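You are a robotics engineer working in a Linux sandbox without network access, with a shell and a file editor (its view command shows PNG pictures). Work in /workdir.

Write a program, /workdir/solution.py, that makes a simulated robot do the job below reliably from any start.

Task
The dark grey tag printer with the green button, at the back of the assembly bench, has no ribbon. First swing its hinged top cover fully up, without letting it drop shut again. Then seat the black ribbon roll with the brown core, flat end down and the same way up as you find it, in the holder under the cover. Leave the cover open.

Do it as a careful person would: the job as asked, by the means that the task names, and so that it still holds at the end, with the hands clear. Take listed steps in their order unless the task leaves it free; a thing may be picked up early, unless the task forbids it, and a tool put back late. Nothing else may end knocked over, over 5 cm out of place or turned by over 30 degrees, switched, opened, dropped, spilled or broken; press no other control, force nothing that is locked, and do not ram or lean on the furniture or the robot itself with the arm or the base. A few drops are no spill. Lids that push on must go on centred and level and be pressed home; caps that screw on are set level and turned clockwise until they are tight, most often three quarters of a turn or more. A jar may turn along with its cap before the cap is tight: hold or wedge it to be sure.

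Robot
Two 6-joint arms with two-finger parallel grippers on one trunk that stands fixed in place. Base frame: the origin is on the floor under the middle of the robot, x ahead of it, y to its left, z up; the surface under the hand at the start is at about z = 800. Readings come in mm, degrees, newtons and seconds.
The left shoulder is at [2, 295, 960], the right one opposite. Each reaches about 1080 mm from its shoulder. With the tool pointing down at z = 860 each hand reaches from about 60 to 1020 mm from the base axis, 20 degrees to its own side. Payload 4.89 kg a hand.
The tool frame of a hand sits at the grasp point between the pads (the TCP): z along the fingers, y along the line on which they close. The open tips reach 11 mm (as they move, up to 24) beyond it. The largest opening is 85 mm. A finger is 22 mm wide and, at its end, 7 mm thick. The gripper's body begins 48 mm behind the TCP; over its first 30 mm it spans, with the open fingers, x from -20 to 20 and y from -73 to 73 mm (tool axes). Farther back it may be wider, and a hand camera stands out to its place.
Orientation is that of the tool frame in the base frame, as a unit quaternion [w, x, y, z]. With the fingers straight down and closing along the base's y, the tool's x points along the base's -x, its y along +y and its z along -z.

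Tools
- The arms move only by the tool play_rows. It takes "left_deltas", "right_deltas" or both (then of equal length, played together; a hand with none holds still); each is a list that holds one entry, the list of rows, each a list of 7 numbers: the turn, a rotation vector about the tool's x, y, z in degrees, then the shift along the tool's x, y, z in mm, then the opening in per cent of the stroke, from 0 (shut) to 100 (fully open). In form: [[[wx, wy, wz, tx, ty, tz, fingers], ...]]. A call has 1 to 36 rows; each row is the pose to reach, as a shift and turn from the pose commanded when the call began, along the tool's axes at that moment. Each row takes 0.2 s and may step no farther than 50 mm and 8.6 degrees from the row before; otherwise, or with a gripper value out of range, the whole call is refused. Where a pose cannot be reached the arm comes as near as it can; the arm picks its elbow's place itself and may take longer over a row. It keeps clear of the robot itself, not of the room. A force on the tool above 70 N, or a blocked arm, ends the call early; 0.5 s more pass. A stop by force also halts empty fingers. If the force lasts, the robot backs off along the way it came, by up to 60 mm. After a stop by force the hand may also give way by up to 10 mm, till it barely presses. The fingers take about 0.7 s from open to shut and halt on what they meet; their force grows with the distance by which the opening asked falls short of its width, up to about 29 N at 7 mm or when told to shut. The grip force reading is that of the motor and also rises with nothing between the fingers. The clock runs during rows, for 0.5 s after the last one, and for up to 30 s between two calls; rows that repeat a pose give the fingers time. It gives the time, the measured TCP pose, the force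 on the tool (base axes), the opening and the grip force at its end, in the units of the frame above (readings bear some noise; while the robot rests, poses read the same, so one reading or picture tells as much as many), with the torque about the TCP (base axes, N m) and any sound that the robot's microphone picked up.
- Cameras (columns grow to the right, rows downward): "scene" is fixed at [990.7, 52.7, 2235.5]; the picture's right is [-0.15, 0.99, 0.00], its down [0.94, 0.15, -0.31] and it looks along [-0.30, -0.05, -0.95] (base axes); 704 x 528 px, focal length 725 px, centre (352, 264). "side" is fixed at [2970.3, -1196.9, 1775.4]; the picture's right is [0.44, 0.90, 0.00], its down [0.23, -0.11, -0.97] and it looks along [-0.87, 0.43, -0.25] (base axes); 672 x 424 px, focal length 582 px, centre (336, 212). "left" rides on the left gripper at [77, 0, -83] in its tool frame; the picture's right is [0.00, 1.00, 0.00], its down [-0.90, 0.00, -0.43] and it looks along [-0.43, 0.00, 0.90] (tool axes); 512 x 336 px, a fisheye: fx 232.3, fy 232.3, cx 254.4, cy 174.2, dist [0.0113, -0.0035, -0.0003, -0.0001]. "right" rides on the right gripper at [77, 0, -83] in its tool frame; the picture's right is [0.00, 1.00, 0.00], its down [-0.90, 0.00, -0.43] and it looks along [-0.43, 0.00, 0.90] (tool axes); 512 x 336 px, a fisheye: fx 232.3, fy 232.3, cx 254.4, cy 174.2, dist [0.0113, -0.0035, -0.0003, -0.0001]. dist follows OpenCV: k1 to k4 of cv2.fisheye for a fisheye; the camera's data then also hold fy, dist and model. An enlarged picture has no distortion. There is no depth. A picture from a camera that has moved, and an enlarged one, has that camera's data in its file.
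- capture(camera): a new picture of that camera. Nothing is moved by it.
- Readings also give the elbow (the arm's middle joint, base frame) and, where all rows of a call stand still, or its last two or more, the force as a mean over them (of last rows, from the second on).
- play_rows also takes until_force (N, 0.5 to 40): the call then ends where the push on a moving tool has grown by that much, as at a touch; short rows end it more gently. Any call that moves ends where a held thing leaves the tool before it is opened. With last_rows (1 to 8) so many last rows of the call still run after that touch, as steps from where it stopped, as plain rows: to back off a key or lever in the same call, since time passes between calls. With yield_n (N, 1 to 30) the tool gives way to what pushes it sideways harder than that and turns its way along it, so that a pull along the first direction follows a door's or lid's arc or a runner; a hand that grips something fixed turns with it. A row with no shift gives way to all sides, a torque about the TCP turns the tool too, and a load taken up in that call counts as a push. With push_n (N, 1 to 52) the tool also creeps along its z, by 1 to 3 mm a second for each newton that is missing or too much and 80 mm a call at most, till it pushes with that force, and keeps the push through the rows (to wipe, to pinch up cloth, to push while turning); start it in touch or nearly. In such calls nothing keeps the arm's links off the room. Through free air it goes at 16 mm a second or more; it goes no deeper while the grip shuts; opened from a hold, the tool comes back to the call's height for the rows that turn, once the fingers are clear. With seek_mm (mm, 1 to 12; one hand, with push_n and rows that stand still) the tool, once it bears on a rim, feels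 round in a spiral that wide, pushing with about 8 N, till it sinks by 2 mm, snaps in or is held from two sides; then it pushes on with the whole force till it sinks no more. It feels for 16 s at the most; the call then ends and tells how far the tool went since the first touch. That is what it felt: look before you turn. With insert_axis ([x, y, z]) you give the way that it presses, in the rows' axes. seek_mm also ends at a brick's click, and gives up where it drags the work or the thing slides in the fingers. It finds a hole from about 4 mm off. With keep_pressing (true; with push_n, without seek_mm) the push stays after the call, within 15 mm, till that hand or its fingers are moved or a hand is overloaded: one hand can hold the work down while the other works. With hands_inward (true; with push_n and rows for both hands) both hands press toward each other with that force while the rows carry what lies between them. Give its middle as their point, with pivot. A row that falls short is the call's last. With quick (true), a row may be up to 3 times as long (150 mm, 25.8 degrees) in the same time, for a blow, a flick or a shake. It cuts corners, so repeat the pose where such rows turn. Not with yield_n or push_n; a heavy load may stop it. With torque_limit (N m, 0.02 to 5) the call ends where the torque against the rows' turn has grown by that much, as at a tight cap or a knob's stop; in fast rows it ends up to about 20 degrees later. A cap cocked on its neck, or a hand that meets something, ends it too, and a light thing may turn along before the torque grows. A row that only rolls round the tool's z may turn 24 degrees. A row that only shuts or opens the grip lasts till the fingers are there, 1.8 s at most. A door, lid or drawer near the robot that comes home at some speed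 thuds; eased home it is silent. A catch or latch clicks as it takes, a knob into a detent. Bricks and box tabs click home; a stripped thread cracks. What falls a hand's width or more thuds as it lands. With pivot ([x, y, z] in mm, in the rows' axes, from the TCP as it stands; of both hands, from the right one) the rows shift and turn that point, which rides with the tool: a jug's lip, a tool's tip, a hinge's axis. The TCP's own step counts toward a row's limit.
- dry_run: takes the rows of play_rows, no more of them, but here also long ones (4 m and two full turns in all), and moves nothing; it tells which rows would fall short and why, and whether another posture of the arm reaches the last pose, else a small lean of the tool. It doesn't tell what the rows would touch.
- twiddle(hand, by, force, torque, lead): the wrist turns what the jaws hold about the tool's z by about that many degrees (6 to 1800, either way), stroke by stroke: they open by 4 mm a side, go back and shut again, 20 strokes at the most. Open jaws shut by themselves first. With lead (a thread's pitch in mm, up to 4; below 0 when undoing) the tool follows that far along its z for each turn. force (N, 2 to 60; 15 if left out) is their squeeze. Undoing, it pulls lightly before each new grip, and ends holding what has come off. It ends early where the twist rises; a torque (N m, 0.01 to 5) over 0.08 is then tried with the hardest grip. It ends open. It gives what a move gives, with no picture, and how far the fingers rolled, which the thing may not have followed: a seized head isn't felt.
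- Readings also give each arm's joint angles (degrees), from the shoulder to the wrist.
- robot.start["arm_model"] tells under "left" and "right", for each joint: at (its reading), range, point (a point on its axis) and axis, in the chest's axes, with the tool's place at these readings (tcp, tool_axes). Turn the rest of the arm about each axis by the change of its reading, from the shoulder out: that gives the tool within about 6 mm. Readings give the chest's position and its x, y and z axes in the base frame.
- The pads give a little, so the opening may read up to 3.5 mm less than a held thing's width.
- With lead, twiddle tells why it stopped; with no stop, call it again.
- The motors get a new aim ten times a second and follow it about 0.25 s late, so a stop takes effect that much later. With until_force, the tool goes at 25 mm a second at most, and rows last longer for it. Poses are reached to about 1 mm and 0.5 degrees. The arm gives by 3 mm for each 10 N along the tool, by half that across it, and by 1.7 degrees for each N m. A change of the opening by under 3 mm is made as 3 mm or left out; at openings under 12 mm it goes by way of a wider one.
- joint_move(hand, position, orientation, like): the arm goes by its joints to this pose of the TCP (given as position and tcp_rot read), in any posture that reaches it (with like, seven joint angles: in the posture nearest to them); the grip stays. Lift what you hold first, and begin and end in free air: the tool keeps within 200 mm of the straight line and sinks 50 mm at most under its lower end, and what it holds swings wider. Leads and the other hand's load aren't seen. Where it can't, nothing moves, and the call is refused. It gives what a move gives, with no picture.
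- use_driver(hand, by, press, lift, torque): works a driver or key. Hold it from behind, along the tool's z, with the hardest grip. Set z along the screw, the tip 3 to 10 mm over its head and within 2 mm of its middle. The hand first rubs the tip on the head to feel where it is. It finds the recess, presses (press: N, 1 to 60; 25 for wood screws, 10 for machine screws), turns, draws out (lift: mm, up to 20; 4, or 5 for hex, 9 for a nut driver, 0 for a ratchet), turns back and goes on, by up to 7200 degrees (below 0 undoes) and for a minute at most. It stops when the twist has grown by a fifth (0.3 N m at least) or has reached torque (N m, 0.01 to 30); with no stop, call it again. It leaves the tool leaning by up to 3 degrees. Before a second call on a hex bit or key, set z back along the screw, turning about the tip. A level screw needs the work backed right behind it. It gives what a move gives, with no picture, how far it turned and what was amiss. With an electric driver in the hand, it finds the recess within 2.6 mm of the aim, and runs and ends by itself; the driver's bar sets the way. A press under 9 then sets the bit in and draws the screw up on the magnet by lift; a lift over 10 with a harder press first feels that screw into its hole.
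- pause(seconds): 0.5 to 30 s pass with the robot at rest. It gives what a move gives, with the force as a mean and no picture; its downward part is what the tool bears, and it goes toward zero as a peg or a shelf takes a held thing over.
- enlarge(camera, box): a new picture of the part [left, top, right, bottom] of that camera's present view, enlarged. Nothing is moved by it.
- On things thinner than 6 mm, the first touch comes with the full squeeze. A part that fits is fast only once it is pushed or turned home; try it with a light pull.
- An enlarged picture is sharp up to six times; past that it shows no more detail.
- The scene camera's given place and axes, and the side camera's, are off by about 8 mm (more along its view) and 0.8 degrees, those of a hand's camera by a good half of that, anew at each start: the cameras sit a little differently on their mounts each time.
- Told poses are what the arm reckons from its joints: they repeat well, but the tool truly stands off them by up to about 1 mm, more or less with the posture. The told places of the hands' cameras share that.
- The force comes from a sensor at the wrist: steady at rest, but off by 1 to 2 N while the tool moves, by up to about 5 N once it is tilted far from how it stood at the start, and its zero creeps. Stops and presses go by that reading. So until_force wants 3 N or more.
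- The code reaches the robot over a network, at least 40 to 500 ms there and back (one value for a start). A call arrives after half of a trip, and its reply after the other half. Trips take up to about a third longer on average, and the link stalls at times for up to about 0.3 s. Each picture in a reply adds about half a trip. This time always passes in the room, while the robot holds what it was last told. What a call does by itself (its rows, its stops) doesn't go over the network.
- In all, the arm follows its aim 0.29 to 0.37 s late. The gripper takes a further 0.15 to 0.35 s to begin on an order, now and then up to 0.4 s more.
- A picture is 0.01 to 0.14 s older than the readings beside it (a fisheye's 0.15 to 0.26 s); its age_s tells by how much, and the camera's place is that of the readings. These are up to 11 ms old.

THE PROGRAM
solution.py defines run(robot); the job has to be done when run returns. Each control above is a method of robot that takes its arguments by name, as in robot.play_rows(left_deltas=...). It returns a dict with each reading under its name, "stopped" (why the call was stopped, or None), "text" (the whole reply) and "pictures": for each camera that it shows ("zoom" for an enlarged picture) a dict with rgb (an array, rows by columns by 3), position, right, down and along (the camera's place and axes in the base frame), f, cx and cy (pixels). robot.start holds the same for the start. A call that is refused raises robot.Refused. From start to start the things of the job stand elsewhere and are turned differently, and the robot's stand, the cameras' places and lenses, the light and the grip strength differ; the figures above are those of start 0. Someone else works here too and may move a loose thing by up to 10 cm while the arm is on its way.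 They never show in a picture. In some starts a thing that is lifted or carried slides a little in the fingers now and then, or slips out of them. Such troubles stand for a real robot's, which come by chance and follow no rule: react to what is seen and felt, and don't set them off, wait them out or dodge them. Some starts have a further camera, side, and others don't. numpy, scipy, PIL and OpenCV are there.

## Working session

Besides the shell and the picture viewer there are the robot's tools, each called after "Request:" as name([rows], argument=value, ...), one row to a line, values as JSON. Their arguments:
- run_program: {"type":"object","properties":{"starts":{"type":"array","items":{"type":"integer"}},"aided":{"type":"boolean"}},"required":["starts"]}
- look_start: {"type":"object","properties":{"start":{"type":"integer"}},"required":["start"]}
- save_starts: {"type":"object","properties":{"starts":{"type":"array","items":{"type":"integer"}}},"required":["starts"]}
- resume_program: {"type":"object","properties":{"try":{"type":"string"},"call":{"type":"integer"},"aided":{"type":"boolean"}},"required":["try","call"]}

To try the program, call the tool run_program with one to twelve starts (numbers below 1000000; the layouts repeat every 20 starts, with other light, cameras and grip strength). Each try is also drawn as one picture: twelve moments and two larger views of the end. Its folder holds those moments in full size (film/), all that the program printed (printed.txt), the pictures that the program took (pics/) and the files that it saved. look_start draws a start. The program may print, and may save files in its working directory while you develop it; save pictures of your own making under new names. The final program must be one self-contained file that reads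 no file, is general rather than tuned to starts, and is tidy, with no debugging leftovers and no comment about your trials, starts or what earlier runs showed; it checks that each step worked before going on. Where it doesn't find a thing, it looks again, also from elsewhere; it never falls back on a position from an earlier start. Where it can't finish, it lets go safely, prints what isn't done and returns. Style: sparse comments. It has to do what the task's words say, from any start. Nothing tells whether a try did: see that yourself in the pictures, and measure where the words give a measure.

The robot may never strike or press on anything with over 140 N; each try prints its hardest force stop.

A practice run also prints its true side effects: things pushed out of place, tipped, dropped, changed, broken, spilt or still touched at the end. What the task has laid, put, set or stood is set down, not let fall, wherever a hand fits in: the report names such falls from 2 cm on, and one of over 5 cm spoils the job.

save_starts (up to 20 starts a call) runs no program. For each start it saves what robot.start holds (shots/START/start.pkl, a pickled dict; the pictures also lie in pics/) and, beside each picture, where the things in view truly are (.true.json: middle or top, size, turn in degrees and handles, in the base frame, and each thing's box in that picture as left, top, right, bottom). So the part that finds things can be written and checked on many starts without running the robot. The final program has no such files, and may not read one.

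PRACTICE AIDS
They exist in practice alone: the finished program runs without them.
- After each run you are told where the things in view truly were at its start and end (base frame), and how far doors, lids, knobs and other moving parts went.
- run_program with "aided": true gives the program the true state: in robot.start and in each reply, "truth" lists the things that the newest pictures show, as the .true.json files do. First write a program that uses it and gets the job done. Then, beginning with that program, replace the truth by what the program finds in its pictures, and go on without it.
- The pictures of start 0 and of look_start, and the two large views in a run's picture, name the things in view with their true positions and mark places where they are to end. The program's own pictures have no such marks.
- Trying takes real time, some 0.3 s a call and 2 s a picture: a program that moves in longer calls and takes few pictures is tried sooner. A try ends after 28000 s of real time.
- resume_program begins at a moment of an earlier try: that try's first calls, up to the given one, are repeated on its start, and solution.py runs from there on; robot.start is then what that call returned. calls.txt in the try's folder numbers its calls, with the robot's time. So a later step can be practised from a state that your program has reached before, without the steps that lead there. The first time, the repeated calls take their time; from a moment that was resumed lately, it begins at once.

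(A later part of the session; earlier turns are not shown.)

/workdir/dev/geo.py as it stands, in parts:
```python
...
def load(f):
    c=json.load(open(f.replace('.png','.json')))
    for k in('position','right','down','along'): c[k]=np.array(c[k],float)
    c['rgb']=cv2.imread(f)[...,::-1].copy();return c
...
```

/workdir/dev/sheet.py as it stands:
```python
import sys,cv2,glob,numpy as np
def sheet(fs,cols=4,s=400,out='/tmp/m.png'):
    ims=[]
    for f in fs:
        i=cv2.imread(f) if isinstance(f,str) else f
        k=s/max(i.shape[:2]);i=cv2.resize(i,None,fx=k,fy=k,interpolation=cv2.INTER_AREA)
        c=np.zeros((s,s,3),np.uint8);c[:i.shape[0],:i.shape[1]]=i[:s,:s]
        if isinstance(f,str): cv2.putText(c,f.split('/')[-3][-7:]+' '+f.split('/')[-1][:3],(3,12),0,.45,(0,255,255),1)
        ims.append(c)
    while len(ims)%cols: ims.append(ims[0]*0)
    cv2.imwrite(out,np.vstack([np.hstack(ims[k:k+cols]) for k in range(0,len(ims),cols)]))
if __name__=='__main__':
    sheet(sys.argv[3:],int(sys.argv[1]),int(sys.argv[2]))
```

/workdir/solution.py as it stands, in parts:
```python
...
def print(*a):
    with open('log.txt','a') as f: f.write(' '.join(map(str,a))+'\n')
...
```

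Request:
run_program(starts=[0,21,22,25,27,31,32,39], aided=true)

```text
start 0: the program ran to its end; ended at 111 s after 53 calls; force stops 0; side effects: none; picture: runs/006_start0/film.png
truly, at the start (base frame, mm): tag printer lid middle [891.0, 25.0, 952.0], turned to -0.0 degrees (shut 0.0, open 100.0); ribbon roll middle [491.0, 18.0, 820.0], turned -69.0 degrees; tag printer ribbon seat top [895.0, 25.0, 903.0], turned -90.0 degrees; control unit lid middle [619.0, -204.0, 832.0], turned to -0.0 degrees (shut 0.0, open 110.0); control unit middle [620.0, -204.0, 815.0], turned -93.0 degrees; control unit lid middle [619.0, -54.0, 832.0], turned to -0.0 degrees (shut 0.0, open 110.0)
truly, at the end (base frame, mm): tag printer lid middle [982.0, 25.0, 1032.0], turned to 100.0 degrees (shut 0.0, open 100.0); ribbon roll middle [896.0, 26.0, 923.0], turned -69.0 degrees; tag printer ribbon seat top [895.0, 25.0, 903.0], turned -90.0 degrees
truly, parts that move: tag printer lid turns from 0 (shut) to 100 (open) degrees: -0 at the start, -0 to 100 on the way, 100 at the end; control unit lid turns from 0 (shut) to 110 (open) degrees: -0 at the start, -0 to -0 on the way, -0 at the end; control unit lid turns from 0 (shut) to 110 (open) degrees: -0 at the start, -0 to -0 on the way, -0 at the end; tag printer print button slides from 0 (shut) to 5 (open) mm: -0 at the start, -0 to -0 on the way, -0 at the end; screwdriver direction switch slides from 0 (shut) to 10 (open) mm: -0 at the start, -0 to -0 on the way, -0 at the end; control unit screw slides from 0 (shut) to 6 (open) mm: 0 at the start, 0 to 6 on the way, 0 at the end; tag printer power switch turns from 0 (shut) to 90 (open) degrees: 0 at the start, 0 to 0 on the way,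 0 at the end; counting scale tare button slides from 0 (shut) to 5 (open) mm: -0 at the start, -0 to -0 on the way, -0 at the end

start 21: the program ran to its end; ended at 100 s after 45 calls; force stops 0; side effects: printer ribbon on the floor; picture: runs/006_start21/film.png
truly, at the start (base frame, mm): tag printer lid middle [891.0, -25.0, 952.0], turned to -0.0 degrees (shut 0.0, open 100.0); ribbon roll middle [364.0, -121.0, 820.0], turned 107.0 degrees; loaded housing middle [500.0, 135.0, 811.0], turned -90.0 degrees; circuit board middle [500.0, 135.0, 810.0], turned -90.0 degrees; sensor middle [490.0, 5.0, 812.0], turned -90.0 degrees; loaded housing middle [580.0, 135.0, 811.0], turned -87.0 degrees; circuit board middle [580.0, 135.0, 810.0], turned -87.0 degrees; cover middle [504.0, 277.0, 805.0], turned -89.0 degrees; sensor middle [560.0, 5.0, 812.0], turned -94.0 degrees; tray middle [540.0, 275.0, 811.0], turned -91.0 degrees; cover middle [577.0, 273.0, 805.0], turned -89.0 degrees; control unit lid middle [524.0, -160.0, 832.0], turned to -0.0 degrees (shut 0.0, open 110.0)
truly, at the end (base frame, mm): tag printer lid middle [982.0, -25.0, 1032.0], turned to 100.0 degrees (shut 0.0, open 100.0); ribbon roll middle [-53.0, -473.0, 20.0], turned -1.0 degrees; tag printer ribbon seat top [895.0, -25.0, 903.0], turned -90.0 degrees; control unit lid middle [524.0, -310.0, 832.0], turned to -0.0 degrees (shut 0.0, open 110.0); control unit lid middle [524.0, -160.0, 832.0], turned to -0.0 degrees (shut 0.0, open 110.0); control unit middle [525.0, -310.0, 815.0], turned -93.0 degrees
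truly, parts that move: tag printer lid turns from 0 (shut) to 100 (open) degrees: -0 at the start, -0 to 100 on the way, 100 at the end; control unit lid turns from 0 (shut) to 110 (open) degrees: -0 at the start, -0 to -0 on the way, -0 at the end; tag printer print button slides from 0 (shut) to 5 (open) mm: -0 at the start, -0 to -0 on the way, -0 at the end; tag printer power switch turns from 0 (shut) to 90 (open) degrees: 0 at the start, 0 to 0 on the way, 0 at the end; screwdriver direction switch slides from 0 (shut) to 10 (open) mm: -0 at the start, -0 to -0 on the way, -0 at the end; counting scale tare button slides from 0 (shut) to 5 (open) mm: -0 at the start, -0 to -0 on the way, -0 at the end; screwdriver charger power switch turns from 0 (shut) to 90 (open) degrees: 0 at the start, 0 to 0 on the way, 0 at the end; counting scale pan slides from -1 (shut) to 9 (open) mm: -0 at the start, -0 to -0 on the way, -0 at the end

start 22: the program ran to its end; ended at 97 s after 53 calls; force stops 0; side effects: none; picture: runs/006_start22/film.png
truly, at the start (base frame, mm): tag printer lid middle [891.0, 75.0, 952.0], turned to -0.0 degrees (shut 0.0, open 100.0); ribbon roll middle [383.0, 192.0, 820.0], turned -112.0 degrees; control unit lid middle [619.0, -180.0, 832.0], turned to -0.0 degrees (shut 0.0, open 110.0); control unit lid middle [619.0, -30.0, 832.0], turned to -0.0 degrees (shut 0.0, open 110.0); control unit middle [620.0, -180.0, 815.0], turned -93.0 degrees; control unit middle [620.0, -30.0, 815.0], turned -86.0 degrees
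truly, at the end (base frame, mm): tag printer lid middle [982.0, 75.0, 1032.0], turned to 100.0 degrees (shut 0.0, open 100.0); ribbon roll middle [895.0, 74.0, 923.0], turned -112.0 degrees; tag printer ribbon seat top [895.0, 75.0, 903.0], turned -90.0 degrees
truly, parts that move: tag printer lid turns from 0 (shut) to 100 (open) degrees: -0 at the start, -0 to 100 on the way, 100 at the end; control unit lid turns from 0 (shut) to 110 (open) degrees: -0 at the start, -0 to -0 on the way, -0 at the end; control unit lid turns from 0 (shut) to 110 (open) degrees: -0 at the start, -0 to -0 on the way, -0 at the end; screwdriver direction switch slides from 0 (shut) to 10 (open) mm: -0 at the start, -0 to -0 on the way, -0 at the end; tag printer print button slides from 0 (shut) to 5 (open) mm: -0 at the start, -0 to -0 on the way, -0 at the end; tag printer power switch turns from 0 (shut) to 90 (open) degrees: 0 at the start, 0 to 0 on the way, 0 at the end; control unit screw slides from 0 (shut) to 6 (open) mm: 0 at the start, 0 to 6 on the way, 0 at the end; counting scale tare button slides from 0 (shut) to 5 (open) mm: -0 at the start, -0 to -0 on the way, -0 at the end

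start 25: the program ran to its end; ended at 93 s after 53 calls; force stops 0; side effects: none; picture: runs/006_start25/film.png
truly, at the start (base frame, mm): tag printer lid middle [941.0, 25.0, 952.0], turned to -0.0 degrees (shut 0.0, open 100.0); ribbon roll middle [431.0, -225.0, 820.0], turned -39.0 degrees
truly, at the end (base frame, mm): tag printer lid middle [1032.0, 25.0, 1032.0], turned to 100.0 degrees (shut 0.0, open 100.0); ribbon roll middle [945.0, 25.0, 923.0], turned -39.0 degrees; tag printer ribbon seat top [945.0, 25.0, 903.0], turned -90.0 degrees
truly, parts that move: tag printer lid turns from 0 (shut) to 100 (open) degrees: -0 at the start, -0 to 100 on the way, 100 at the end; tag printer print button slides from 0 (shut) to 5 (open) mm: -0 at the start, -0 to -0 on the way, -0 at the end; tag printer power switch turns from 0 (shut) to 90 (open) degrees: 0 at the start, 0 to 0 on the way, 0 at the end; screwdriver direction switch slides from 0 (shut) to 10 (open) mm: -0 at the start, -0 to -0 on the way, -0 at the end; counting scale tare button slides from 0 (shut) to 5 (open) mm: -0 at the start, -0 to -0 on the way, -0 at the end; screwdriver charger power switch turns from 0 (shut) to 90 (open) degrees: 0 at the start, 0 to 0 on the way, 0 at the end; counting scale pan slides from -1 (shut) to 9 (open) mm: -0 at the start, -0 to -0 on the way, -0 at the end; control unit lid turns from 0 (shut) to 110 (open) degrees: -0 at the start, -0 to -0 on the way, -0 at the end

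start 27: the program ran to its end; ended at 87 s after 53 calls; force stops 0; side effects: none; picture: runs/006_start27/film.png
truly, at the start (base frame, mm): tag printer lid middle [841.0, -25.0, 952.0], turned to -0.0 degrees (shut 0.0, open 100.0); ribbon roll middle [306.0, 81.0, 820.0], turned -49.0 degrees; loaded housing middle [440.0, 135.0, 811.0], turned -90.0 degrees; circuit board middle [440.0, 135.0, 810.0], turned -90.0 degrees; loaded housing middle [520.0, 135.0, 811.0], turned -87.0 degrees; circuit board middle [520.0, 135.0, 810.0], turned -87.0 degrees; cover middle [444.0, 277.0, 805.0], turned -89.0 degrees; tray middle [480.0, 275.0, 811.0], turned -91.0 degrees
truly, at the end (base frame, mm): tag printer lid middle [932.0, -25.0, 1032.0], turned to 100.0 degrees (shut 0.0, open 100.0); ribbon roll middle [846.0, -25.0, 923.0], turned -49.0 degrees; tag printer ribbon seat top [845.0, -25.0, 903.0], turned -90.0 degrees; control unit lid middle [465.0, -310.0, 832.0], turned to -0.0 degrees (shut 0.0, open 110.0); control unit middle [465.0, -310.0, 815.0], turned -93.0 degrees; control unit lid middle [465.0, -160.0, 832.0], turned to -0.0 degrees (shut 0.0, open 110.0); sensor housing middle [448.0, 421.0, 815.0], turned -91.0 degrees
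truly, parts that move: tag printer lid turns from 0 (shut) to 100 (open) degrees: -0 at the start, -0 to 100 on the way, 100 at the end; tag printer print button slides from 0 (shut) to 5 (open) mm: -0 at the start, -0 to -0 on the way, -0 at the end; tag printer power switch turns from 0 (shut) to 90 (open) degrees: 0 at the start, 0 to 0 on the way, 0 at the end; counting scale tare button slides from 0 (shut) to 5 (open) mm: -0 at the start, -0 to -0 on the way, -0 at the end; screwdriver charger power switch turns from 0 (shut) to 90 (open) degrees: 0 at the start, 0 to 0 on the way, 0 at the end; counting scale pan slides from -1 (shut) to 9 (open) mm: -0 at the start, -0 to -0 on the way, -0 at the end; control unit lid turns from 0 (shut) to 110 (open) degrees: -0 at the start, -0 to -0 on the way, -0 at the end; counting scale power switch turns from 0 (shut) to 90 (open) degrees: 0 at the start, 0 to 0 on the way, 0 at the end

start 31: the program ran to its end; ended at 87 s after 45 calls; force stops 0; side effects: none; picture: runs/006_start31/film.png
truly, at the start (base frame, mm): tag printer lid middle [941.0, 25.0, 952.0], turned to -0.0 degrees (shut 0.0, open 100.0); ribbon roll middle [420.0, -207.0, 820.0], turned -46.0 degrees
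truly, at the end (base frame, mm): tag printer lid middle [1032.0, 25.0, 1032.0], turned to 100.0 degrees (shut 0.0, open 100.0); ribbon roll middle [499.0, -207.0, 820.0], turned -45.0 degrees; tag printer ribbon seat top [945.0, 25.0, 903.0], turned -90.0 degrees
truly, parts that move: tag printer lid turns from 0 (shut) to 100 (open) degrees: -0 at the start, -0 to 100 on the way, 100 at the end; control unit screw slides from 0 (shut) to 6 (open) mm: 0 at the start, 0 to 6 on the way, 6 at the end; tag printer print button slides from 0 (shut) to 5 (open) mm: -0 at the start, -0 to -0 on the way, -0 at the end; tag printer power switch turns from 0 (shut) to 90 (open) degrees: 0 at the start, 0 to 0 on the way, 0 at the end; counting scale tare button slides from 0 (shut) to 5 (open) mm: -0 at the start, -0 to -0 on the way, -0 at the end; screwdriver charger power switch turns from 0 (shut) to 90 (open) degrees: 0 at the start, 0 to 0 on the way, 0 at the end; control unit lid turns from 0 (shut) to 110 (open) degrees: -0 at the start, -0 to -0 on the way, -0 at the end; counting scale pan slides from -1 (shut) to 9 (open) mm: -0 at the start, -0 to -0 on the way, -0 at the end

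start 32: the program ran to its end; ended at 86 s after 45 calls; force stops 0; side effects: none; picture: runs/006_start32/film.png
truly, at the start (base frame, mm): tag printer lid middle [891.0, -25.0, 952.0], turned to -0.0 degrees (shut 0.0, open 100.0); ribbon roll middle [302.0, -191.0, 820.0], turned 170.0 degrees; control unit lid middle [489.0, -310.0, 832.0], turned to -0.0 degrees (shut 0.0, open 110.0); control unit lid middle [489.0, -160.0, 832.0], turned to -0.0 degrees (shut 0.0, open 110.0); control unit middle [490.0, -310.0, 815.0], turned -93.0 degrees; control unit middle [490.0, -160.0, 815.0], turned -86.0 degrees
truly, at the end (base frame, mm): tag printer lid middle [982.0, -25.0, 1032.0], turned to 100.0 degrees (shut 0.0, open 100.0); ribbon roll middle [325.0, -282.0, 820.0], turned 170.0 degrees; tag printer ribbon seat top [895.0, -25.0, 903.0], turned -90.0 degrees; control unit lid middle [489.0, -310.0, 832.0], turned to -0.0 degrees (shut 0.0, open 110.0); control unit middle [490.0, -310.0, 815.0], turned -93.0 degrees; control unit lid middle [489.0, -160.0, 832.0], turned to -0.0 degrees (shut 0.0, open 110.0)
truly, parts that move: tag printer lid turns from 0 (shut) to 100 (open) degrees: -0 at the start, -0 to 100 on the way, 100 at the end; control unit lid turns from 0 (shut) to 110 (open) degrees: -0 at the start, -0 to -0 on the way, -0 at the end; control unit lid turns from 0 (shut) to 110 (open) degrees: -0 at the start, -0 to -0 on the way, -0 at the end; tag printer print button slides from 0 (shut) to 5 (open) mm: -0 at the start, -0 to -0 on the way, -0 at the end; tag printer power switch turns from 0 (shut) to 90 (open) degrees: 0 at the start, 0 to 0 on the way, 0 at the end; counting scale tare button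 slides from 0 (shut) to 5 (open) mm: -0 at the start, -0 to -0 on the way, -0 at the end; screwdriver charger power switch turns from 0 (shut) to 90 (open) degrees: 0 at the start, 0 to 0 on the way, 0 at the end; counting scale pan slides from -1 (shut) to 9 (open) mm: -0 at the start, -0 to -0 on the way, -0 at the end

start 39: the program ran to its end; ended at 98 s after 53 calls; force stops 0; side effects: none; picture: runs/006_start39/film.png
truly, at the start (base frame, mm): tag printer lid middle [841.0, 25.0, 952.0], turned to -0.0 degrees (shut 0.0, open 100.0); ribbon roll middle [366.0, -158.0, 820.0], turned -89.0 degrees; tag printer ribbon seat top [845.0, 25.0, 903.0], turned -90.0 degrees; control unit lid middle [523.0, -260.0, 832.0], turned to -0.0 degrees (shut 0.0, open 110.0); loaded housing middle [499.0, 185.0, 811.0], turned -90.0 degrees; circuit board middle [499.0, 185.0, 810.0], turned -90.0 degrees
truly, at the end (base frame, mm): tag printer lid middle [932.0, 25.0, 1032.0], turned to 100.0 degrees (shut 0.0, open 100.0); ribbon roll middle [846.0, 25.0, 923.0], turned -90.0 degrees; tag printer ribbon seat top [845.0, 25.0, 903.0], turned -90.0 degrees; cover middle [503.0, 327.0, 805.0], turned -89.0 degrees
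truly, parts that move: tag printer lid turns from 0 (shut) to 100 (open) degrees: -0 at the start, -0 to 100 on the way, 100 at the end; control unit lid turns from 0 (shut) to 110 (open) degrees: -0 at the start, -0 to -0 on the way, -0 at the end; screwdriver direction switch slides from 0 (shut) to 10 (open) mm: -0 at the start, -0 to -0 on the way, -0 at the end; tag printer print button slides from 0 (shut) to 5 (open) mm: -0 at the start, -0 to -0 on the way, -0 at the end; tag printer power switch turns from 0 (shut) to 90 (open) degrees: 0 at the start, 0 to 0 on the way, 0 at the end; counting scale tare button slides from 0 (shut) to 5 (open) mm: -0 at the start, -0 to -0 on the way, -0 at the end; screwdriver charger power switch turns from 0 (shut) to 90 (open) degrees: 0 at the start, 0 to 0 on the way, 0 at the end; counting scale pan slides from -1 (shut) to 9 (open) mm: -0 at the start, -0 to -0 on the way, -0 at the end
```

```bash
cd /workdir; for s in 0 21 31 32; do echo == $s; grep -E '^(t |REL|ROLL)' runs/006_start$s/log.txt | sed -n '/ROLL/,$p' | sed -E 's/ (left|right) / /; s/T \[.*\] gap/gap/; s/None \{\}//; s/array//' | tr -s ' ' | cut -c1-200; done; for s in 22 25 27 39; do grep REL runs/006_start$s/log.txt | tr -s ' ' | sed 's/REL//;s/array//' | tr '\n' ';'; echo; done; python3 dev/sheet.py 4 330 $(ls runs/006_start21/pics/*zoom.png | tail -4) runs/006_start21/film/*{09,10,11}*
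```

```text
== 0
ROLL [491. 18. 820.]
t 80.3 [490.9 19.8 910.1] err [-0.1 1.8 0.1] F [-1. -0.6 0.4] gap 85.1 0.1 
ROLL [491. 18. 820.]
t 83.1 [487.2 19.8 838.8] err [ 0.2 1.8 -0.2] F [-0.6 -0.3 0.4] gap 85.1 0.0 
REL open (([ 3.8, -1.8, -18.8]), 0) 85.1
t 86.3 [487.1 19.8 839.1] err [0.1 1.8 0.1] F [-0.6 0. 0.4] gap 54.1 28.2 
REL shut (([ 3.9, 1.2, -19.1]), 0) 54.1
t 89.9 [ 486.8 20.5 1019. ] err [-0.2 2.5 0. ] F [-0.6 -0.7 -1. ] gap 54.1 29.1 
REL up (([ 4.2, 0.5, -19. ]), 0) 54.1
t 94.5 [ 891.1 25.8 1002.4] err [ 0.1 0.8 -0.6] F [-0.6 -0.3 -0.7] gap 54.1 28.9 
REL over (([ 3.9, 0.2, -19.4]), 0) 54.1
t 96.9 [891.4 24.7 961.8] err [ 0.3 -0.1 -0.6] F [-1. -0.2 -0.6] gap 54.1 28.9 
REL low (([ 4.6, 0.3, -19.8]), 0) 54.1
t 100.6 [891.5 24.7 942.5] err [ 0.4 -0.1 6.1] F [-0.6 -0.4 0.8] gap 54.1 28.9 stopped in row 9 (left hand): the force on the tool changed by as much as was asked; the commanded pose now lies on the r
REL down (([ 4.5, 1.3, -19.5]), 0) 54.1
t 103.0 [891.6 24.8 942.4] err [ 0.1 0.1 -0.1] F [-0.5 -0.2 0.1] gap 66.9 0.0 
REL free (([ 4.4, 1.2, -19.4]), 0) 66.9
t 106.2 [ 864.9 25.5 1032.9] err [-0.1 0.5 -0.1] F [-0.4 -0.7 -0.2] gap 66.9 0.0 
REL end (([ 31.1, 0.5, -109.9]), 0) 66.9
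t 111.2 [ 449.5 300.5 1250. ] err [-0.5 0.5 0. ] F [-0.5 -1.2 0.4] gap 66.9 0.0 
== 21
ROLL [ 364. -121. 820.]
t 79.3 [ 363.6 -120.4 909.4] err [-0.4 0.6 -0.6] F [-0.1 0.5 0.5] gap 85.1 0.0 
ROLL [ 364. -121. 820.]
t 82.1 [ 361.4 -122.7 851.5] err [ 1.4 -1.7 12.5] F [ 4.3 -6.6 36.2] gap 86.5 0.8 
REL open (([-25.4, -55.3, -31.5]), 0) 86.5
t 85.4 [ 359.7 -120.2 838.3] err [-0.3 0.8 -0.7] F [0. 0.1 0.4] gap 0.0 16.4 None {'heard': 'thud'}
REL shut (([-389.7, -340.8, -816.3]), 4) 0.0
t 89.2 [ 359.1 -120.7 1018.4] err [-0.9 0.3 -0.6] F [-0.1 0.7 0.6] gap 0.0 15.7 
REL up (([-412.1, -352.3, -998.4]), 0) 0.0
t 94.6 [ 890.6 -24.9 1002.2] err [-0.4 0.1 -0.8] F [-0.3 1.2 1. ] gap 0.0 16.1 
REL over (([-943.6, -448.1, -982.2]), 0) 0.0
t 99.9 [ 449.8 -299.9 1249.1] err [-0.2 0.1 -0.9] F [-1.5 1. 1.4] gap 0.0 16.2 
== 31
ROLL [ 420. -207. 820.]
t 69.4 [ 420.6 -206.1 909.2] err [ 0.6 0.9 -0.8] F [-0.8 -0.4 1.2] gap 85.1 0.0 
ROLL [ 420. -207. 820.]
t 71.5 [ 416.7 -206.3 838.4] err [ 0.7 0.7 -0.6] F [-0.5 -0.4 1. ] gap 85.1 0.1 
REL open (([ 82.3, -0.7, -18.4]), 0) 85.1
t 74.0 [ 416.5 -206.1 838.3] err [ 0.5 0.9 -0.7] F [-0.6 -0.4 1.1] gap 0.0 36.4 
REL shut (([ 82.5, -0.9, -18.3]), 0) 0.0
t 76.9 [ 416.1 -205.8 1018. ] err [ 0.1 1.2 -1. ] F [-0.4 -0.7 0. ] gap 0.0 36.2 
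REL up (([ 82.9, -1.2, -198. ]), 0) 0.0
t 82.1 [ 940.6 25.2 1003.1] err [-0.4 0.2 0.1] F [-0.9 -0.5 0.4] gap 0.0 35.7 
REL over (([-441.6, -232.2, -183.1]), 0) 0.0
t 86.8 [ 450.1 301. 1249.3] err [ 0.1 1. -0.7] F [-0.7 -1.9 0.9] gap 0.0 36.3 
== 32
ROLL [ 302. -191. 820.]
t 69.3 [ 302.1 -190.3 908. ] err [ 0.1 0.7 -2. ] F [-0.7 0.9 0.7] gap 85.1 0.1 
ROLL [ 302. -191. 820.]
t 71.2 [ 299.8 -189.4 866.8] err [ 1.8 1.6 27.8] F [-0.5 0.6 0.3] gap 85.1 0.2 
REL open (([ 25.2, -92.6, -46.8]), 0) 85.1
t 73.5 [ 299.8 -189.4 866.9] err [0. 0. 0.1] F [-0.6 0.4 0.5] gap 0.0 19.6 
REL shut (([ 25.2, -92.6, -46.9]), 0) 0.0
t 76.4 [ 299.4 -190.5 1046.1] err [-0.4 -1.1 -0.7] F [-1.2 0.7 -0.5] gap 0.0 19.6 
REL up (([ 25.6, -91.5, -226.1]), 0) 0.0
t 81.7 [ 889.7 -24.4 1003.6] err [-1.3 0.6 0.6] F [-1.6 0.2 -0.3] gap 0.0 19.8 
REL over (([-564.7, -257.6, -183.6]), 0) 0.0
t 86.2 [ 449.4 -301.2 1249.8] err [-0.6 -1.2 -0.2] F [-0.6 1.6 -2. ] gap 0.0 19.6 
 open (([ 13.8, -1.8, -18.7]), 0) 85.3; shut (([ 13.9, 0.3, -18.9]), 0) 54.0; up (([ 14.5, -0.3, -19.7]), 0) 54.0; over (([ 14.4, 0.3, -19.6]), 0) 54.0; low (([ 14.8, -0.1, -19.6]), 0) 54.0; down (([ 14.2, -0.1, -19.3]), 0) 54.0; free (([ 14.2, -0.1, -19.3]), 0) 67.0; end (([ 30.4, -1.1, -109.7]), 0) 67.0;
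 open (([ 4. , 1.1, -21.6]), 0) 85.2; shut (([ 4. , 0. , -21.9]), 0) 53.7; up (([ 4.1, -0.5, -21.5]), 0) 53.7; over (([ 4.1, 0.1, -21.7]), 0) 53.7; low (([ 3.9, -0.1, -22.2]), 0) 53.7; down (([ 3.7, 0.1, -21.7]), 0) 53.7; free (([ 3.7, 0.1, -21.7]), 0) 66.0; end (([ 30.8, 0.2, -109.8]), 0) 66.0;
 open (([ 3. , -1.3, -17.6]), 0) 85.2; shut (([ 2.7, 0.4, -17.5]), 0) 54.0; up (([ 2.3, 0.3, -17.4]), 0) 54.0; over (([ 2.5, -0.1, -18.1]), 0) 54.0; low (([ 2.9, -0.1, -17.3]), 0) 54.0; down (([ 2.9, 0.2, -17.4]), 0) 54.0; free (([ 2.9, 0.2, -17.3]), 0) 66.4; end (([ 31.2, -0.2, -109.5]), 0) 66.4;
 open (([ 4.3, 0.7, -21.3]), 0) 85.2; shut (([ 4.3, -0.3, -21.3]), 0) 54.0; up (([ 3.8, -0.6, -21.1]), 0) 54.0; over (([ 3.6, -0.1, -21.3]), 0) 54.0; low (([ 3.7, -0.2, -21.1]), 0) 54.0; down (([ 4.5, 0.3, -21.3]), 0) 54.0; free (([ 4.4, 0.3, -21.3]), 0) 66.0; end (([ 30.9, -0.3, -110. ]), 0) 66.0;
```

```bash
cd /workdir; grep -h "out of reach\|joint angles" runs/006_start32/log.txt | tail -3; grep -h "out of reach" runs/006_start*/log.txt; grep -h "^stopped" runs/006_start*/log.txt | cut -c1-60| sort | uniq -c; grep -h -B1 "stopped in row" runs/006_start{0,22,25,27,39}/log.txt | grep '^t' | grep stopped| cut -c1-130;  python3 dev/sheet.py 6 300 $(ls runs/006_start21/pics/*zoom.png | sed -n '1,12p') $(ls runs/006_start22/pics/*zoom.png | sed -n '2,13p')
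```

```text
left_joint angles: [-23.6, -28.4, 0.0, 94.6, 66.4, 90.0, -23.6]
right_joint angles: [31.7, -5.8, 0.0, 159.2, 179.5, 105.3, -151.7]
right hand out of reach, approached as far as the arm can: row 4 (row 4: the arm would meet the robot's body; short by 15.0 mm and 0.0 degrees)
right hand out of reach, approached as far as the arm can: row 4 (row 4: the arm would meet the robot's body; short by 15.0 mm and 0.0 degrees)
      1 stopped in row 6 (right hand): the force on the tool changed
      5 stopped in row 7 (left hand): the force on the tool changed 
      2 stopped in row 7 (right hand): the force on the tool changed
      4 stopped in row 9 (left hand): the force on the tool changed 
      1 stopped in row 9 (right hand): the force on the tool changed
t 61.1 left [ 956.2   25.3 1053.9] err [-7.6  0.3  1.2] F [-1.8 -1.5 -0.1] T [0.07, -0.07, 0.16] gap 0.0 18.6 stopped in row 7 (le
t 100.6 left [891.5  24.7 942.5] err [ 0.4 -0.1  6.1] F [-0.6 -0.4  0.8] T [0.03, -0.13, 0.01] gap 54.1 28.9 stopped in row 9 (lef
t 53.0 left [ 956.5   75.3 1053.9] err [-7.3  0.3  1.2] F [-2.6 -0.8 -1.9] T [-0.05, -0.37, 0.04] gap 0.0 16.7 stopped in row 7 (l
t 88.2 left [880.8  74.1 942.3] err [ 0.2 -0.6  5.7] F [-0.2 -1.2  0.5] T [0.16, -0.04, 0.08] gap 54.0 26.9 stopped in row 9 (left
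t 50.8 left [1006.4   25.  1053. ] err [-7.4  0.   0.3] F [-4.5  2.1  5.4] T [-0.28, 0.44, -0.3] gap 0.0 13.5 stopped in row 7 (le
t 84.0 left [941.3  24.9 944.7] err [0.4 0.  6. ] F [-0.8  1.   2.8] T [-0.18, -0.02, -0.05] gap 53.7 23.7 stopped in row 9 (left 
t 47.8 right [ 906.4  -24.9 1052.7] err [-7.4  0.1 -0. ] F [-1.8 -0.3  0.6] T [-0.11, 0.04, 0.02] gap 0.0 12.0 stopped in row 7 (r
t 79.0 right [843.1 -25.2 940.4] err [ 0.6 -0.3  5.3] F [-0.4  0.3  1.9] T [-0.08, -0.02, -0.02] gap 54.0 22.0 stopped in row 9 (r
t 53.1 left [ 906.1   25.3 1053.2] err [-7.7  0.3  0.5] F [-5.7 -2.4 -1.1] T [-0.02, -0.53, 0.27] gap 0.0 20.5 stopped in row 7 (l
t 89.3 left [841.5  24.7 944.3] err [ 0.1 -0.4  6. ] F [-1.9 -1.   1.2] T [0.09, -0.32, 0.04] gap 54.0 29.3 stopped in row 9 (left
```

View /tmp/m.png

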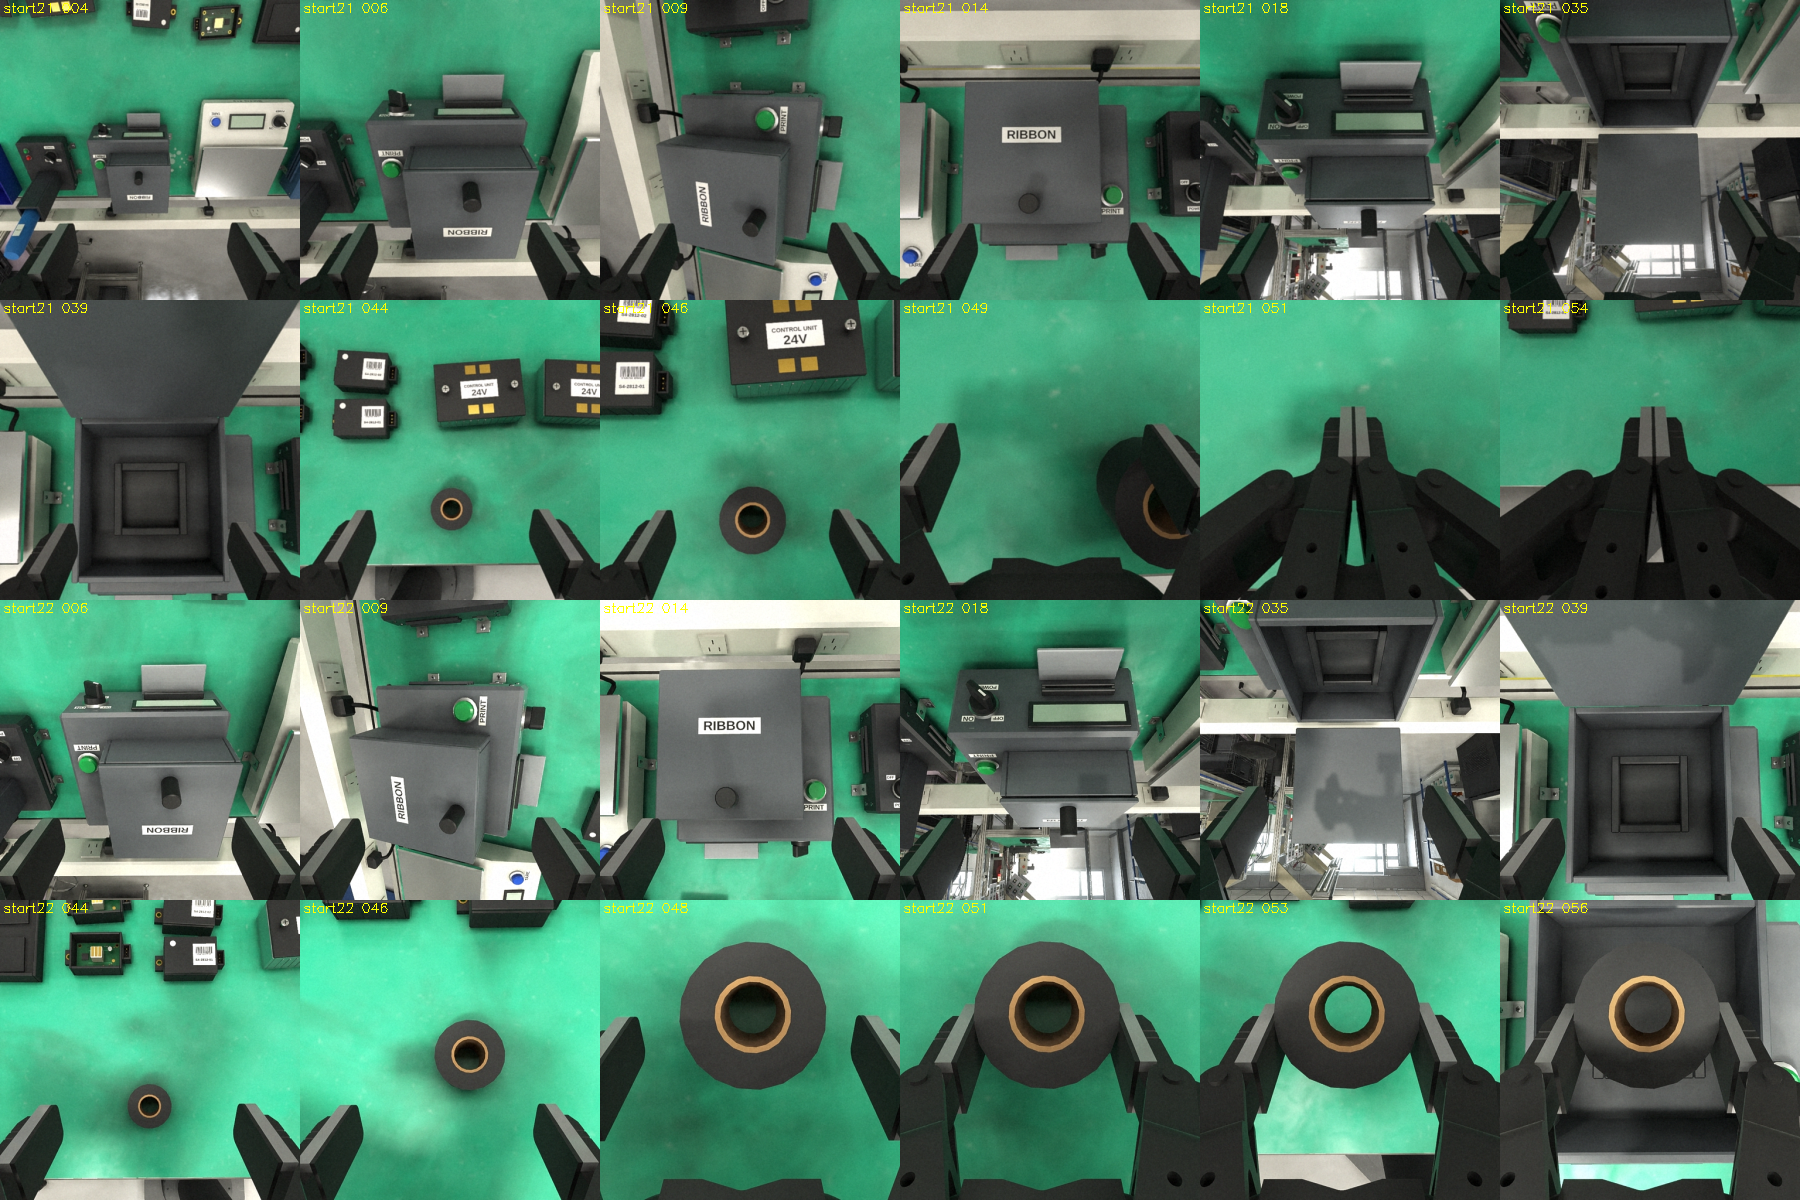

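```bash
cd /workdir/dev; cat > data.py <<'EOF'
import json,glob,cv2,numpy as np,re
def load(f):
    c=json.load(open(f.replace('.png','.json')))
    for k in('position','right','down','along'): c[k]=np.array(c[k],float)
    c['rgb']=cv2.imread(f)[...,::-1].copy();c['file']=f;return c
def truth(n):
    T={}
    for f in glob.glob(f'/workdir/shots/{n%20}/pics/*.true.json'):
        for t in json.load(open(f))['things']: T[t['name']]=t
    return np.array(T['tag printer lid']['pivot'])+[-75,0,-51],np.array(T['ribbon roll']['centre'])
def zooms(run): return [load(f) for f in sorted(glob.glob(run+'/pics/*zoom.png'))]
def num(run): return int(re.search(r'start(\d+)',run).group(1))
EOF
cat > meas.py <<'EOF'
from data import *
from sheet import sheet
def proj(c,P):
    d=P-c['position'];z=d@c['along']
    return np.stack([d@c['right']/z*c['f']+c['cx'],d@c['down']/z*c['f']+c['cy']],-1)
def patch(c,o,U,V,hu,hv,res):
    u=np.arange(-hu,hu+res/2,res);v=np.arange(-hv,hv+res/2,res)
    P=o+u[None,:,None]*np.array(U)+v[:,None,None]*np.array(V)
    return cv2.remap(c['rgb'],proj(c,P).astype(np.float32),None,cv2.INTER_CUBIC)
run='/workdir/runs/006_start22';S,_=truth(22);Z=zooms(run)
ims=[patch(Z[3],S+[0,0,53],[0,-1,0],[-1,0,0],100,100,1/3),patch(Z[2],S+[-50,-95,-3],[0,-1,0],[-1,0,0],50,50,1/6),patch(Z[4],S+[-105,-20,-40],[0,-1,0],[0,0,-1],100,100,1/3),
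patch(Z[6],S+[0,0,10],[0,-1,0],[-1,0,0],50,50,1/6),patch(Z[6],S+[0,0,47],[0,-1,0],[-1,0,0],100,100,1/3),Z[10]['rgb']]
sheet([i[...,::-1].copy() for i in ims],3,601)
EOF
python3 meas.py
```

```text
(no output)
```

View /tmp/m.png

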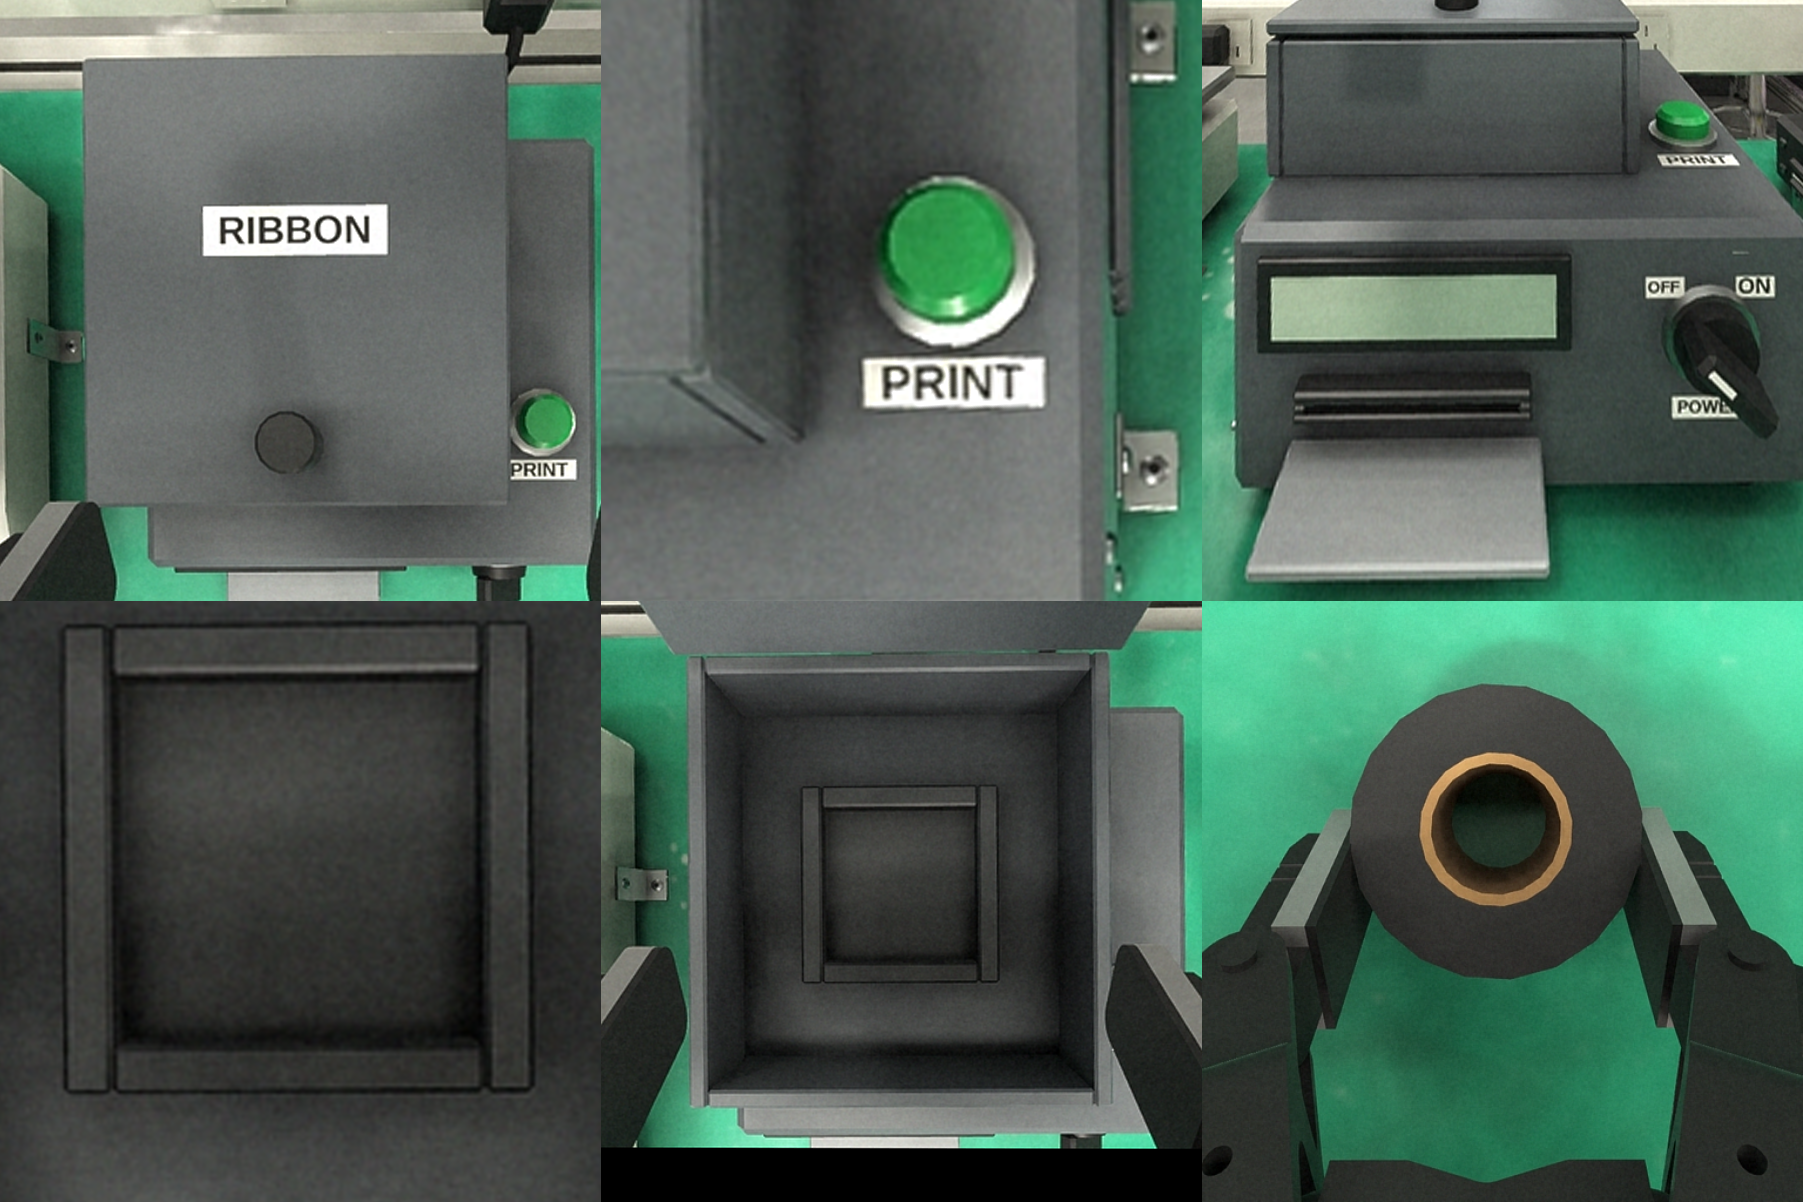

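```bash
cd /workdir/dev; python3 -c "
import pickle
for i in range(20):
    s=pickle.load(open(f'/workdir/shots/{i}/start.pkl','rb'))
    print(i,[(c,p['rgb'].shape[:2],p['f'],p['cx'],p.get('model')) for c,p in s['pictures'].items() if c!='side'])
" | sed -n '1,20p' | awk 'NR%3==1'; grep -h heard ../runs/006*/log.txt | cut -c1-60 | head
cat > vis0.py <<'EOF'
import cv2
import numpy as np
from scipy.optimize import least_squares
from scipy.spatial.transform import Rotation
X, Y, Z = np.eye(3)
def turn(vector):
    return Rotation.from_rotvec(np.radians(vector)).as_matrix()
class View:
    def __init__(self, picture, mount=np.zeros(6)):
        self.picture = picture
        self.rgb = picture["rgb"]
        axes = np.array([picture[k] for k in ("right", "down", "along")], float).T
        self.eye = np.array(picture["position"], float) + axes @ mount[:3]
        self.axes = axes @ turn(mount[3:])
        self.f = picture["f"]
        self.centre = np.array([picture["cx"], picture["cy"]]) - HALF
    def project(self, points):
        local = (points - self.eye) @ self.axes
        return local[..., :2] / np.maximum(local[..., 2:], 1e-3) * self.f + self.centre
    def sample(self, points):
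        return cv2.remap(self.rgb.astype(np.float32), self.project(points).astype(np.float32), None, cv2.INTER_LINEAR)
    def flatten(self, middle, u, v, half_u, half_v, step):
        us, vs = np.arange(-half_u, half_u, step), np.arange(-half_v, half_v, step)
        points = middle + us[None, :, None] * u + vs[:, None, None] * v
        return self.sample(points), points
HALF=0.5
def bright_plates(view, middle, u, v, size, margin, step, slack):
    image, points = view.flatten(middle, u, v, size[0] / 2 + margin, size[1] / 2 + margin, step)
    grey = cv2.GaussianBlur(image.mean(2), (0, 0), 0.8)
    found = []
    for level in range(50, 240, 10):
        contours, _ = cv2.findContours((grey > level).astype(np.uint8), cv2.RETR_LIST, cv2.CHAIN_APPROX_SIMPLE)
        for contour in contours:
            (cu, cv), (a, b), angle = cv2.minAreaRect(contour)
            if a < b: a, b, angle = b, a, angle + 90
            miss = np.abs((np.array([a, b]) + 0.5) * step - size)
            if np.all(miss < slack * np.array(size) + 1.5 * step + 0.5) and cv2.contourArea(cv2.convexHull(contour)) > 0.85 * a * b:
                along = u * np.cos(np.radians(angle)) + v * np.sin(np.radians(angle))
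                found.append((points[0, 0] + (cu * u + cv * v) * step, along * np.sign(along @ u), (np.array([a, b]) + 0.5) * step))
    return found
EOF
cat > meas2.py <<'EOF'
from data import *
import vis0
from vis0 import *
np.set_printoptions(precision=2,suppress=True,linewidth=160)
runs=sorted(glob.glob('/workdir/runs/006_*'))
M=[(np.array([20,0,53.]),Y,X,(60,16)),(np.array([-67,-95,-3.]),Y,X,(30,8)),(np.array([-107,10,-23.]),Y,Z,(94,22))]
obs=[]
for i,r in enumerate(runs):
    S,_=truth(num(r));Zs=zooms(r);row=''
    for k in (1,2,3,4):
        v=View(Zs[k])
        for j,(c,u,w,size) in enumerate(M):
            n=np.cross(u,w);d=v.eye-S-c;d/=np.linalg.norm(d)
            if (d[2] if j<2 else -d[0])<0.3: row+='-';continue
            F=bright_plates(v,S+c,u,w,size,25,.25,.12)
            row+='+' if F else '0'
            if F:
                m=np.median([f[0] for f in F],0);a=np.median([f[1] for f in F],0);sz=np.median([f[2] for f in F],0)
                for s in(-1,1): obs.append((i,Zs[k],j,s,v.project(m+s*a*sz[0]/2),S,k))
        row+=' '
    print(r[-7:],row)
def res(x):
    out=[]
    for i,p,j,s,px,S,k in obs:
        v=View(p,x[12+6*i:18+6*i]);P=S+x[4*j:4*j+3]+Y*s*x[4*j+3]/2
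        out+=list((v.project(P)-px)/v.f*np.linalg.norm(P-v.eye)/.3)
    return np.r_[out,(x[12:].reshape(-1,6)/[5,5,5,.5,.5,.5]).ravel()]
x0=np.r_[np.ravel([[*m[0],m[3][0]] for m in M]),np.zeros(6*len(runs))]
r=least_squares(res,x0)
print(r.x[:12].reshape(3,4));print(r.x[12:].reshape(-1,6))
e=r.fun[:2*len(obs)].reshape(-1,2)*.3
for k in(1,2,3,4):
    for j in range(3):
        m=[o[6]==k and o[2]==j for o in obs]
        if any(m): print(k,j,e[m].mean(0),e[m].std(0))
np.save('mounts.npy',r.x[12:].reshape(-1,6))
EOF
python3 meas2.py
```

```text
0 [('scene', (528, 704), 725.3, 352.0, None), ('right', (336, 512), 232.3, 254.4, 'fisheye'), ('left', (336, 512), 232.3, 254.4, 'fisheye')]
3 [('scene', (528, 704), 527.3, 352.0, None), ('right', (336, 512), 232.3, 254.4, 'fisheye'), ('left', (336, 512), 232.3, 254.4, 'fisheye')]
6 [('scene', (528, 704), 725.3, 352.0, None), ('right', (336, 512), 232.3, 254.4, 'fisheye'), ('left', (336, 512), 232.3, 254.4, 'fisheye')]
9 [('scene', (528, 704), 444.5, 352.0, None), ('right', (336, 512), 232.3, 254.4, 'fisheye'), ('left', (336, 512), 232.3, 254.4, 'fisheye')]
12 [('scene', (528, 704), 389.4, 352.0, None), ('right', (336, 512), 232.3, 254.4, 'fisheye'), ('left', (336, 512), 232.3, 254.4, 'fisheye')]
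15 [('scene', (528, 704), 645.5, 352.0, None), ('right', (336, 512), 232.3, 254.4, 'fisheye'), ('left', (336, 512), 232.3, 254.4, 'fisheye')]
18 [('scene', (528, 704), 477.1, 352.0, None), ('right', (336, 512), 232.3, 254.4, 'fisheye'), ('left', (336, 512), 232.3, 254.4, 'fisheye')]
t 85.4 right [ 359.7 -120.2  838.3] err [-0.3  0.8 -0.7] F [
_start0 +++ ++- ++- -0+ 
start21 +++ ++- ++- -++ 
start22 ++0 ++- ++- -++ 
start25 +++ ++- ++- -++ 
start27 +++ ++- ++- -0+ 
start31 +++ ++- ++- -++ 
start32 +++ ++- ++- -++ 
start39 +++ ++- ++- -0+ 
[[  13.53   -1.03   50.33   58.18]
 [ -63.2   -93.36   -6.31   28.48]
 [-105.48    8.21  -29.43   87.35]]
[[ 4.2   3.96 11.49  1.43  0.69  0.41]
 [ 0.57 -3.85  1.39 -0.7  -0.42 -0.  ]
 [ 1.41  9.35 14.68  0.83 -0.27  0.51]
 [ 2.1  -1.68 18.68 -0.21 -0.24  0.14]
 [ 2.6  -1.17 20.47 -0.57  0.23  0.08]
 [ 1.13  1.48  7.55  0.05 -0.13 -0.18]
 [-0.31 -2.61  6.64 -0.15  0.23 -0.16]
 [ 0.65 -0.82  9.11 -0.28 -0.59 -0.56]]
1 0 [0.14 0.16] [0.6 0.5]
1 1 [-0.26  0.17] [0.53 0.44]
1 2 [0.09 0.02] [0.5 0.5]
2 0 [ 0.25 -0.03] [0.51 0.85]
2 1 [ 0.2  -0.43] [0.29 0.83]
3 0 [ 0.15 -0.1 ] [0.86 0.56]
3 1 [-0.61  0.08] [1.41 0.67]
4 1 [0.18 0.25] [0.65 0.19]
4 2 [-0.08 -0.02] [0.5  1.04]
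```

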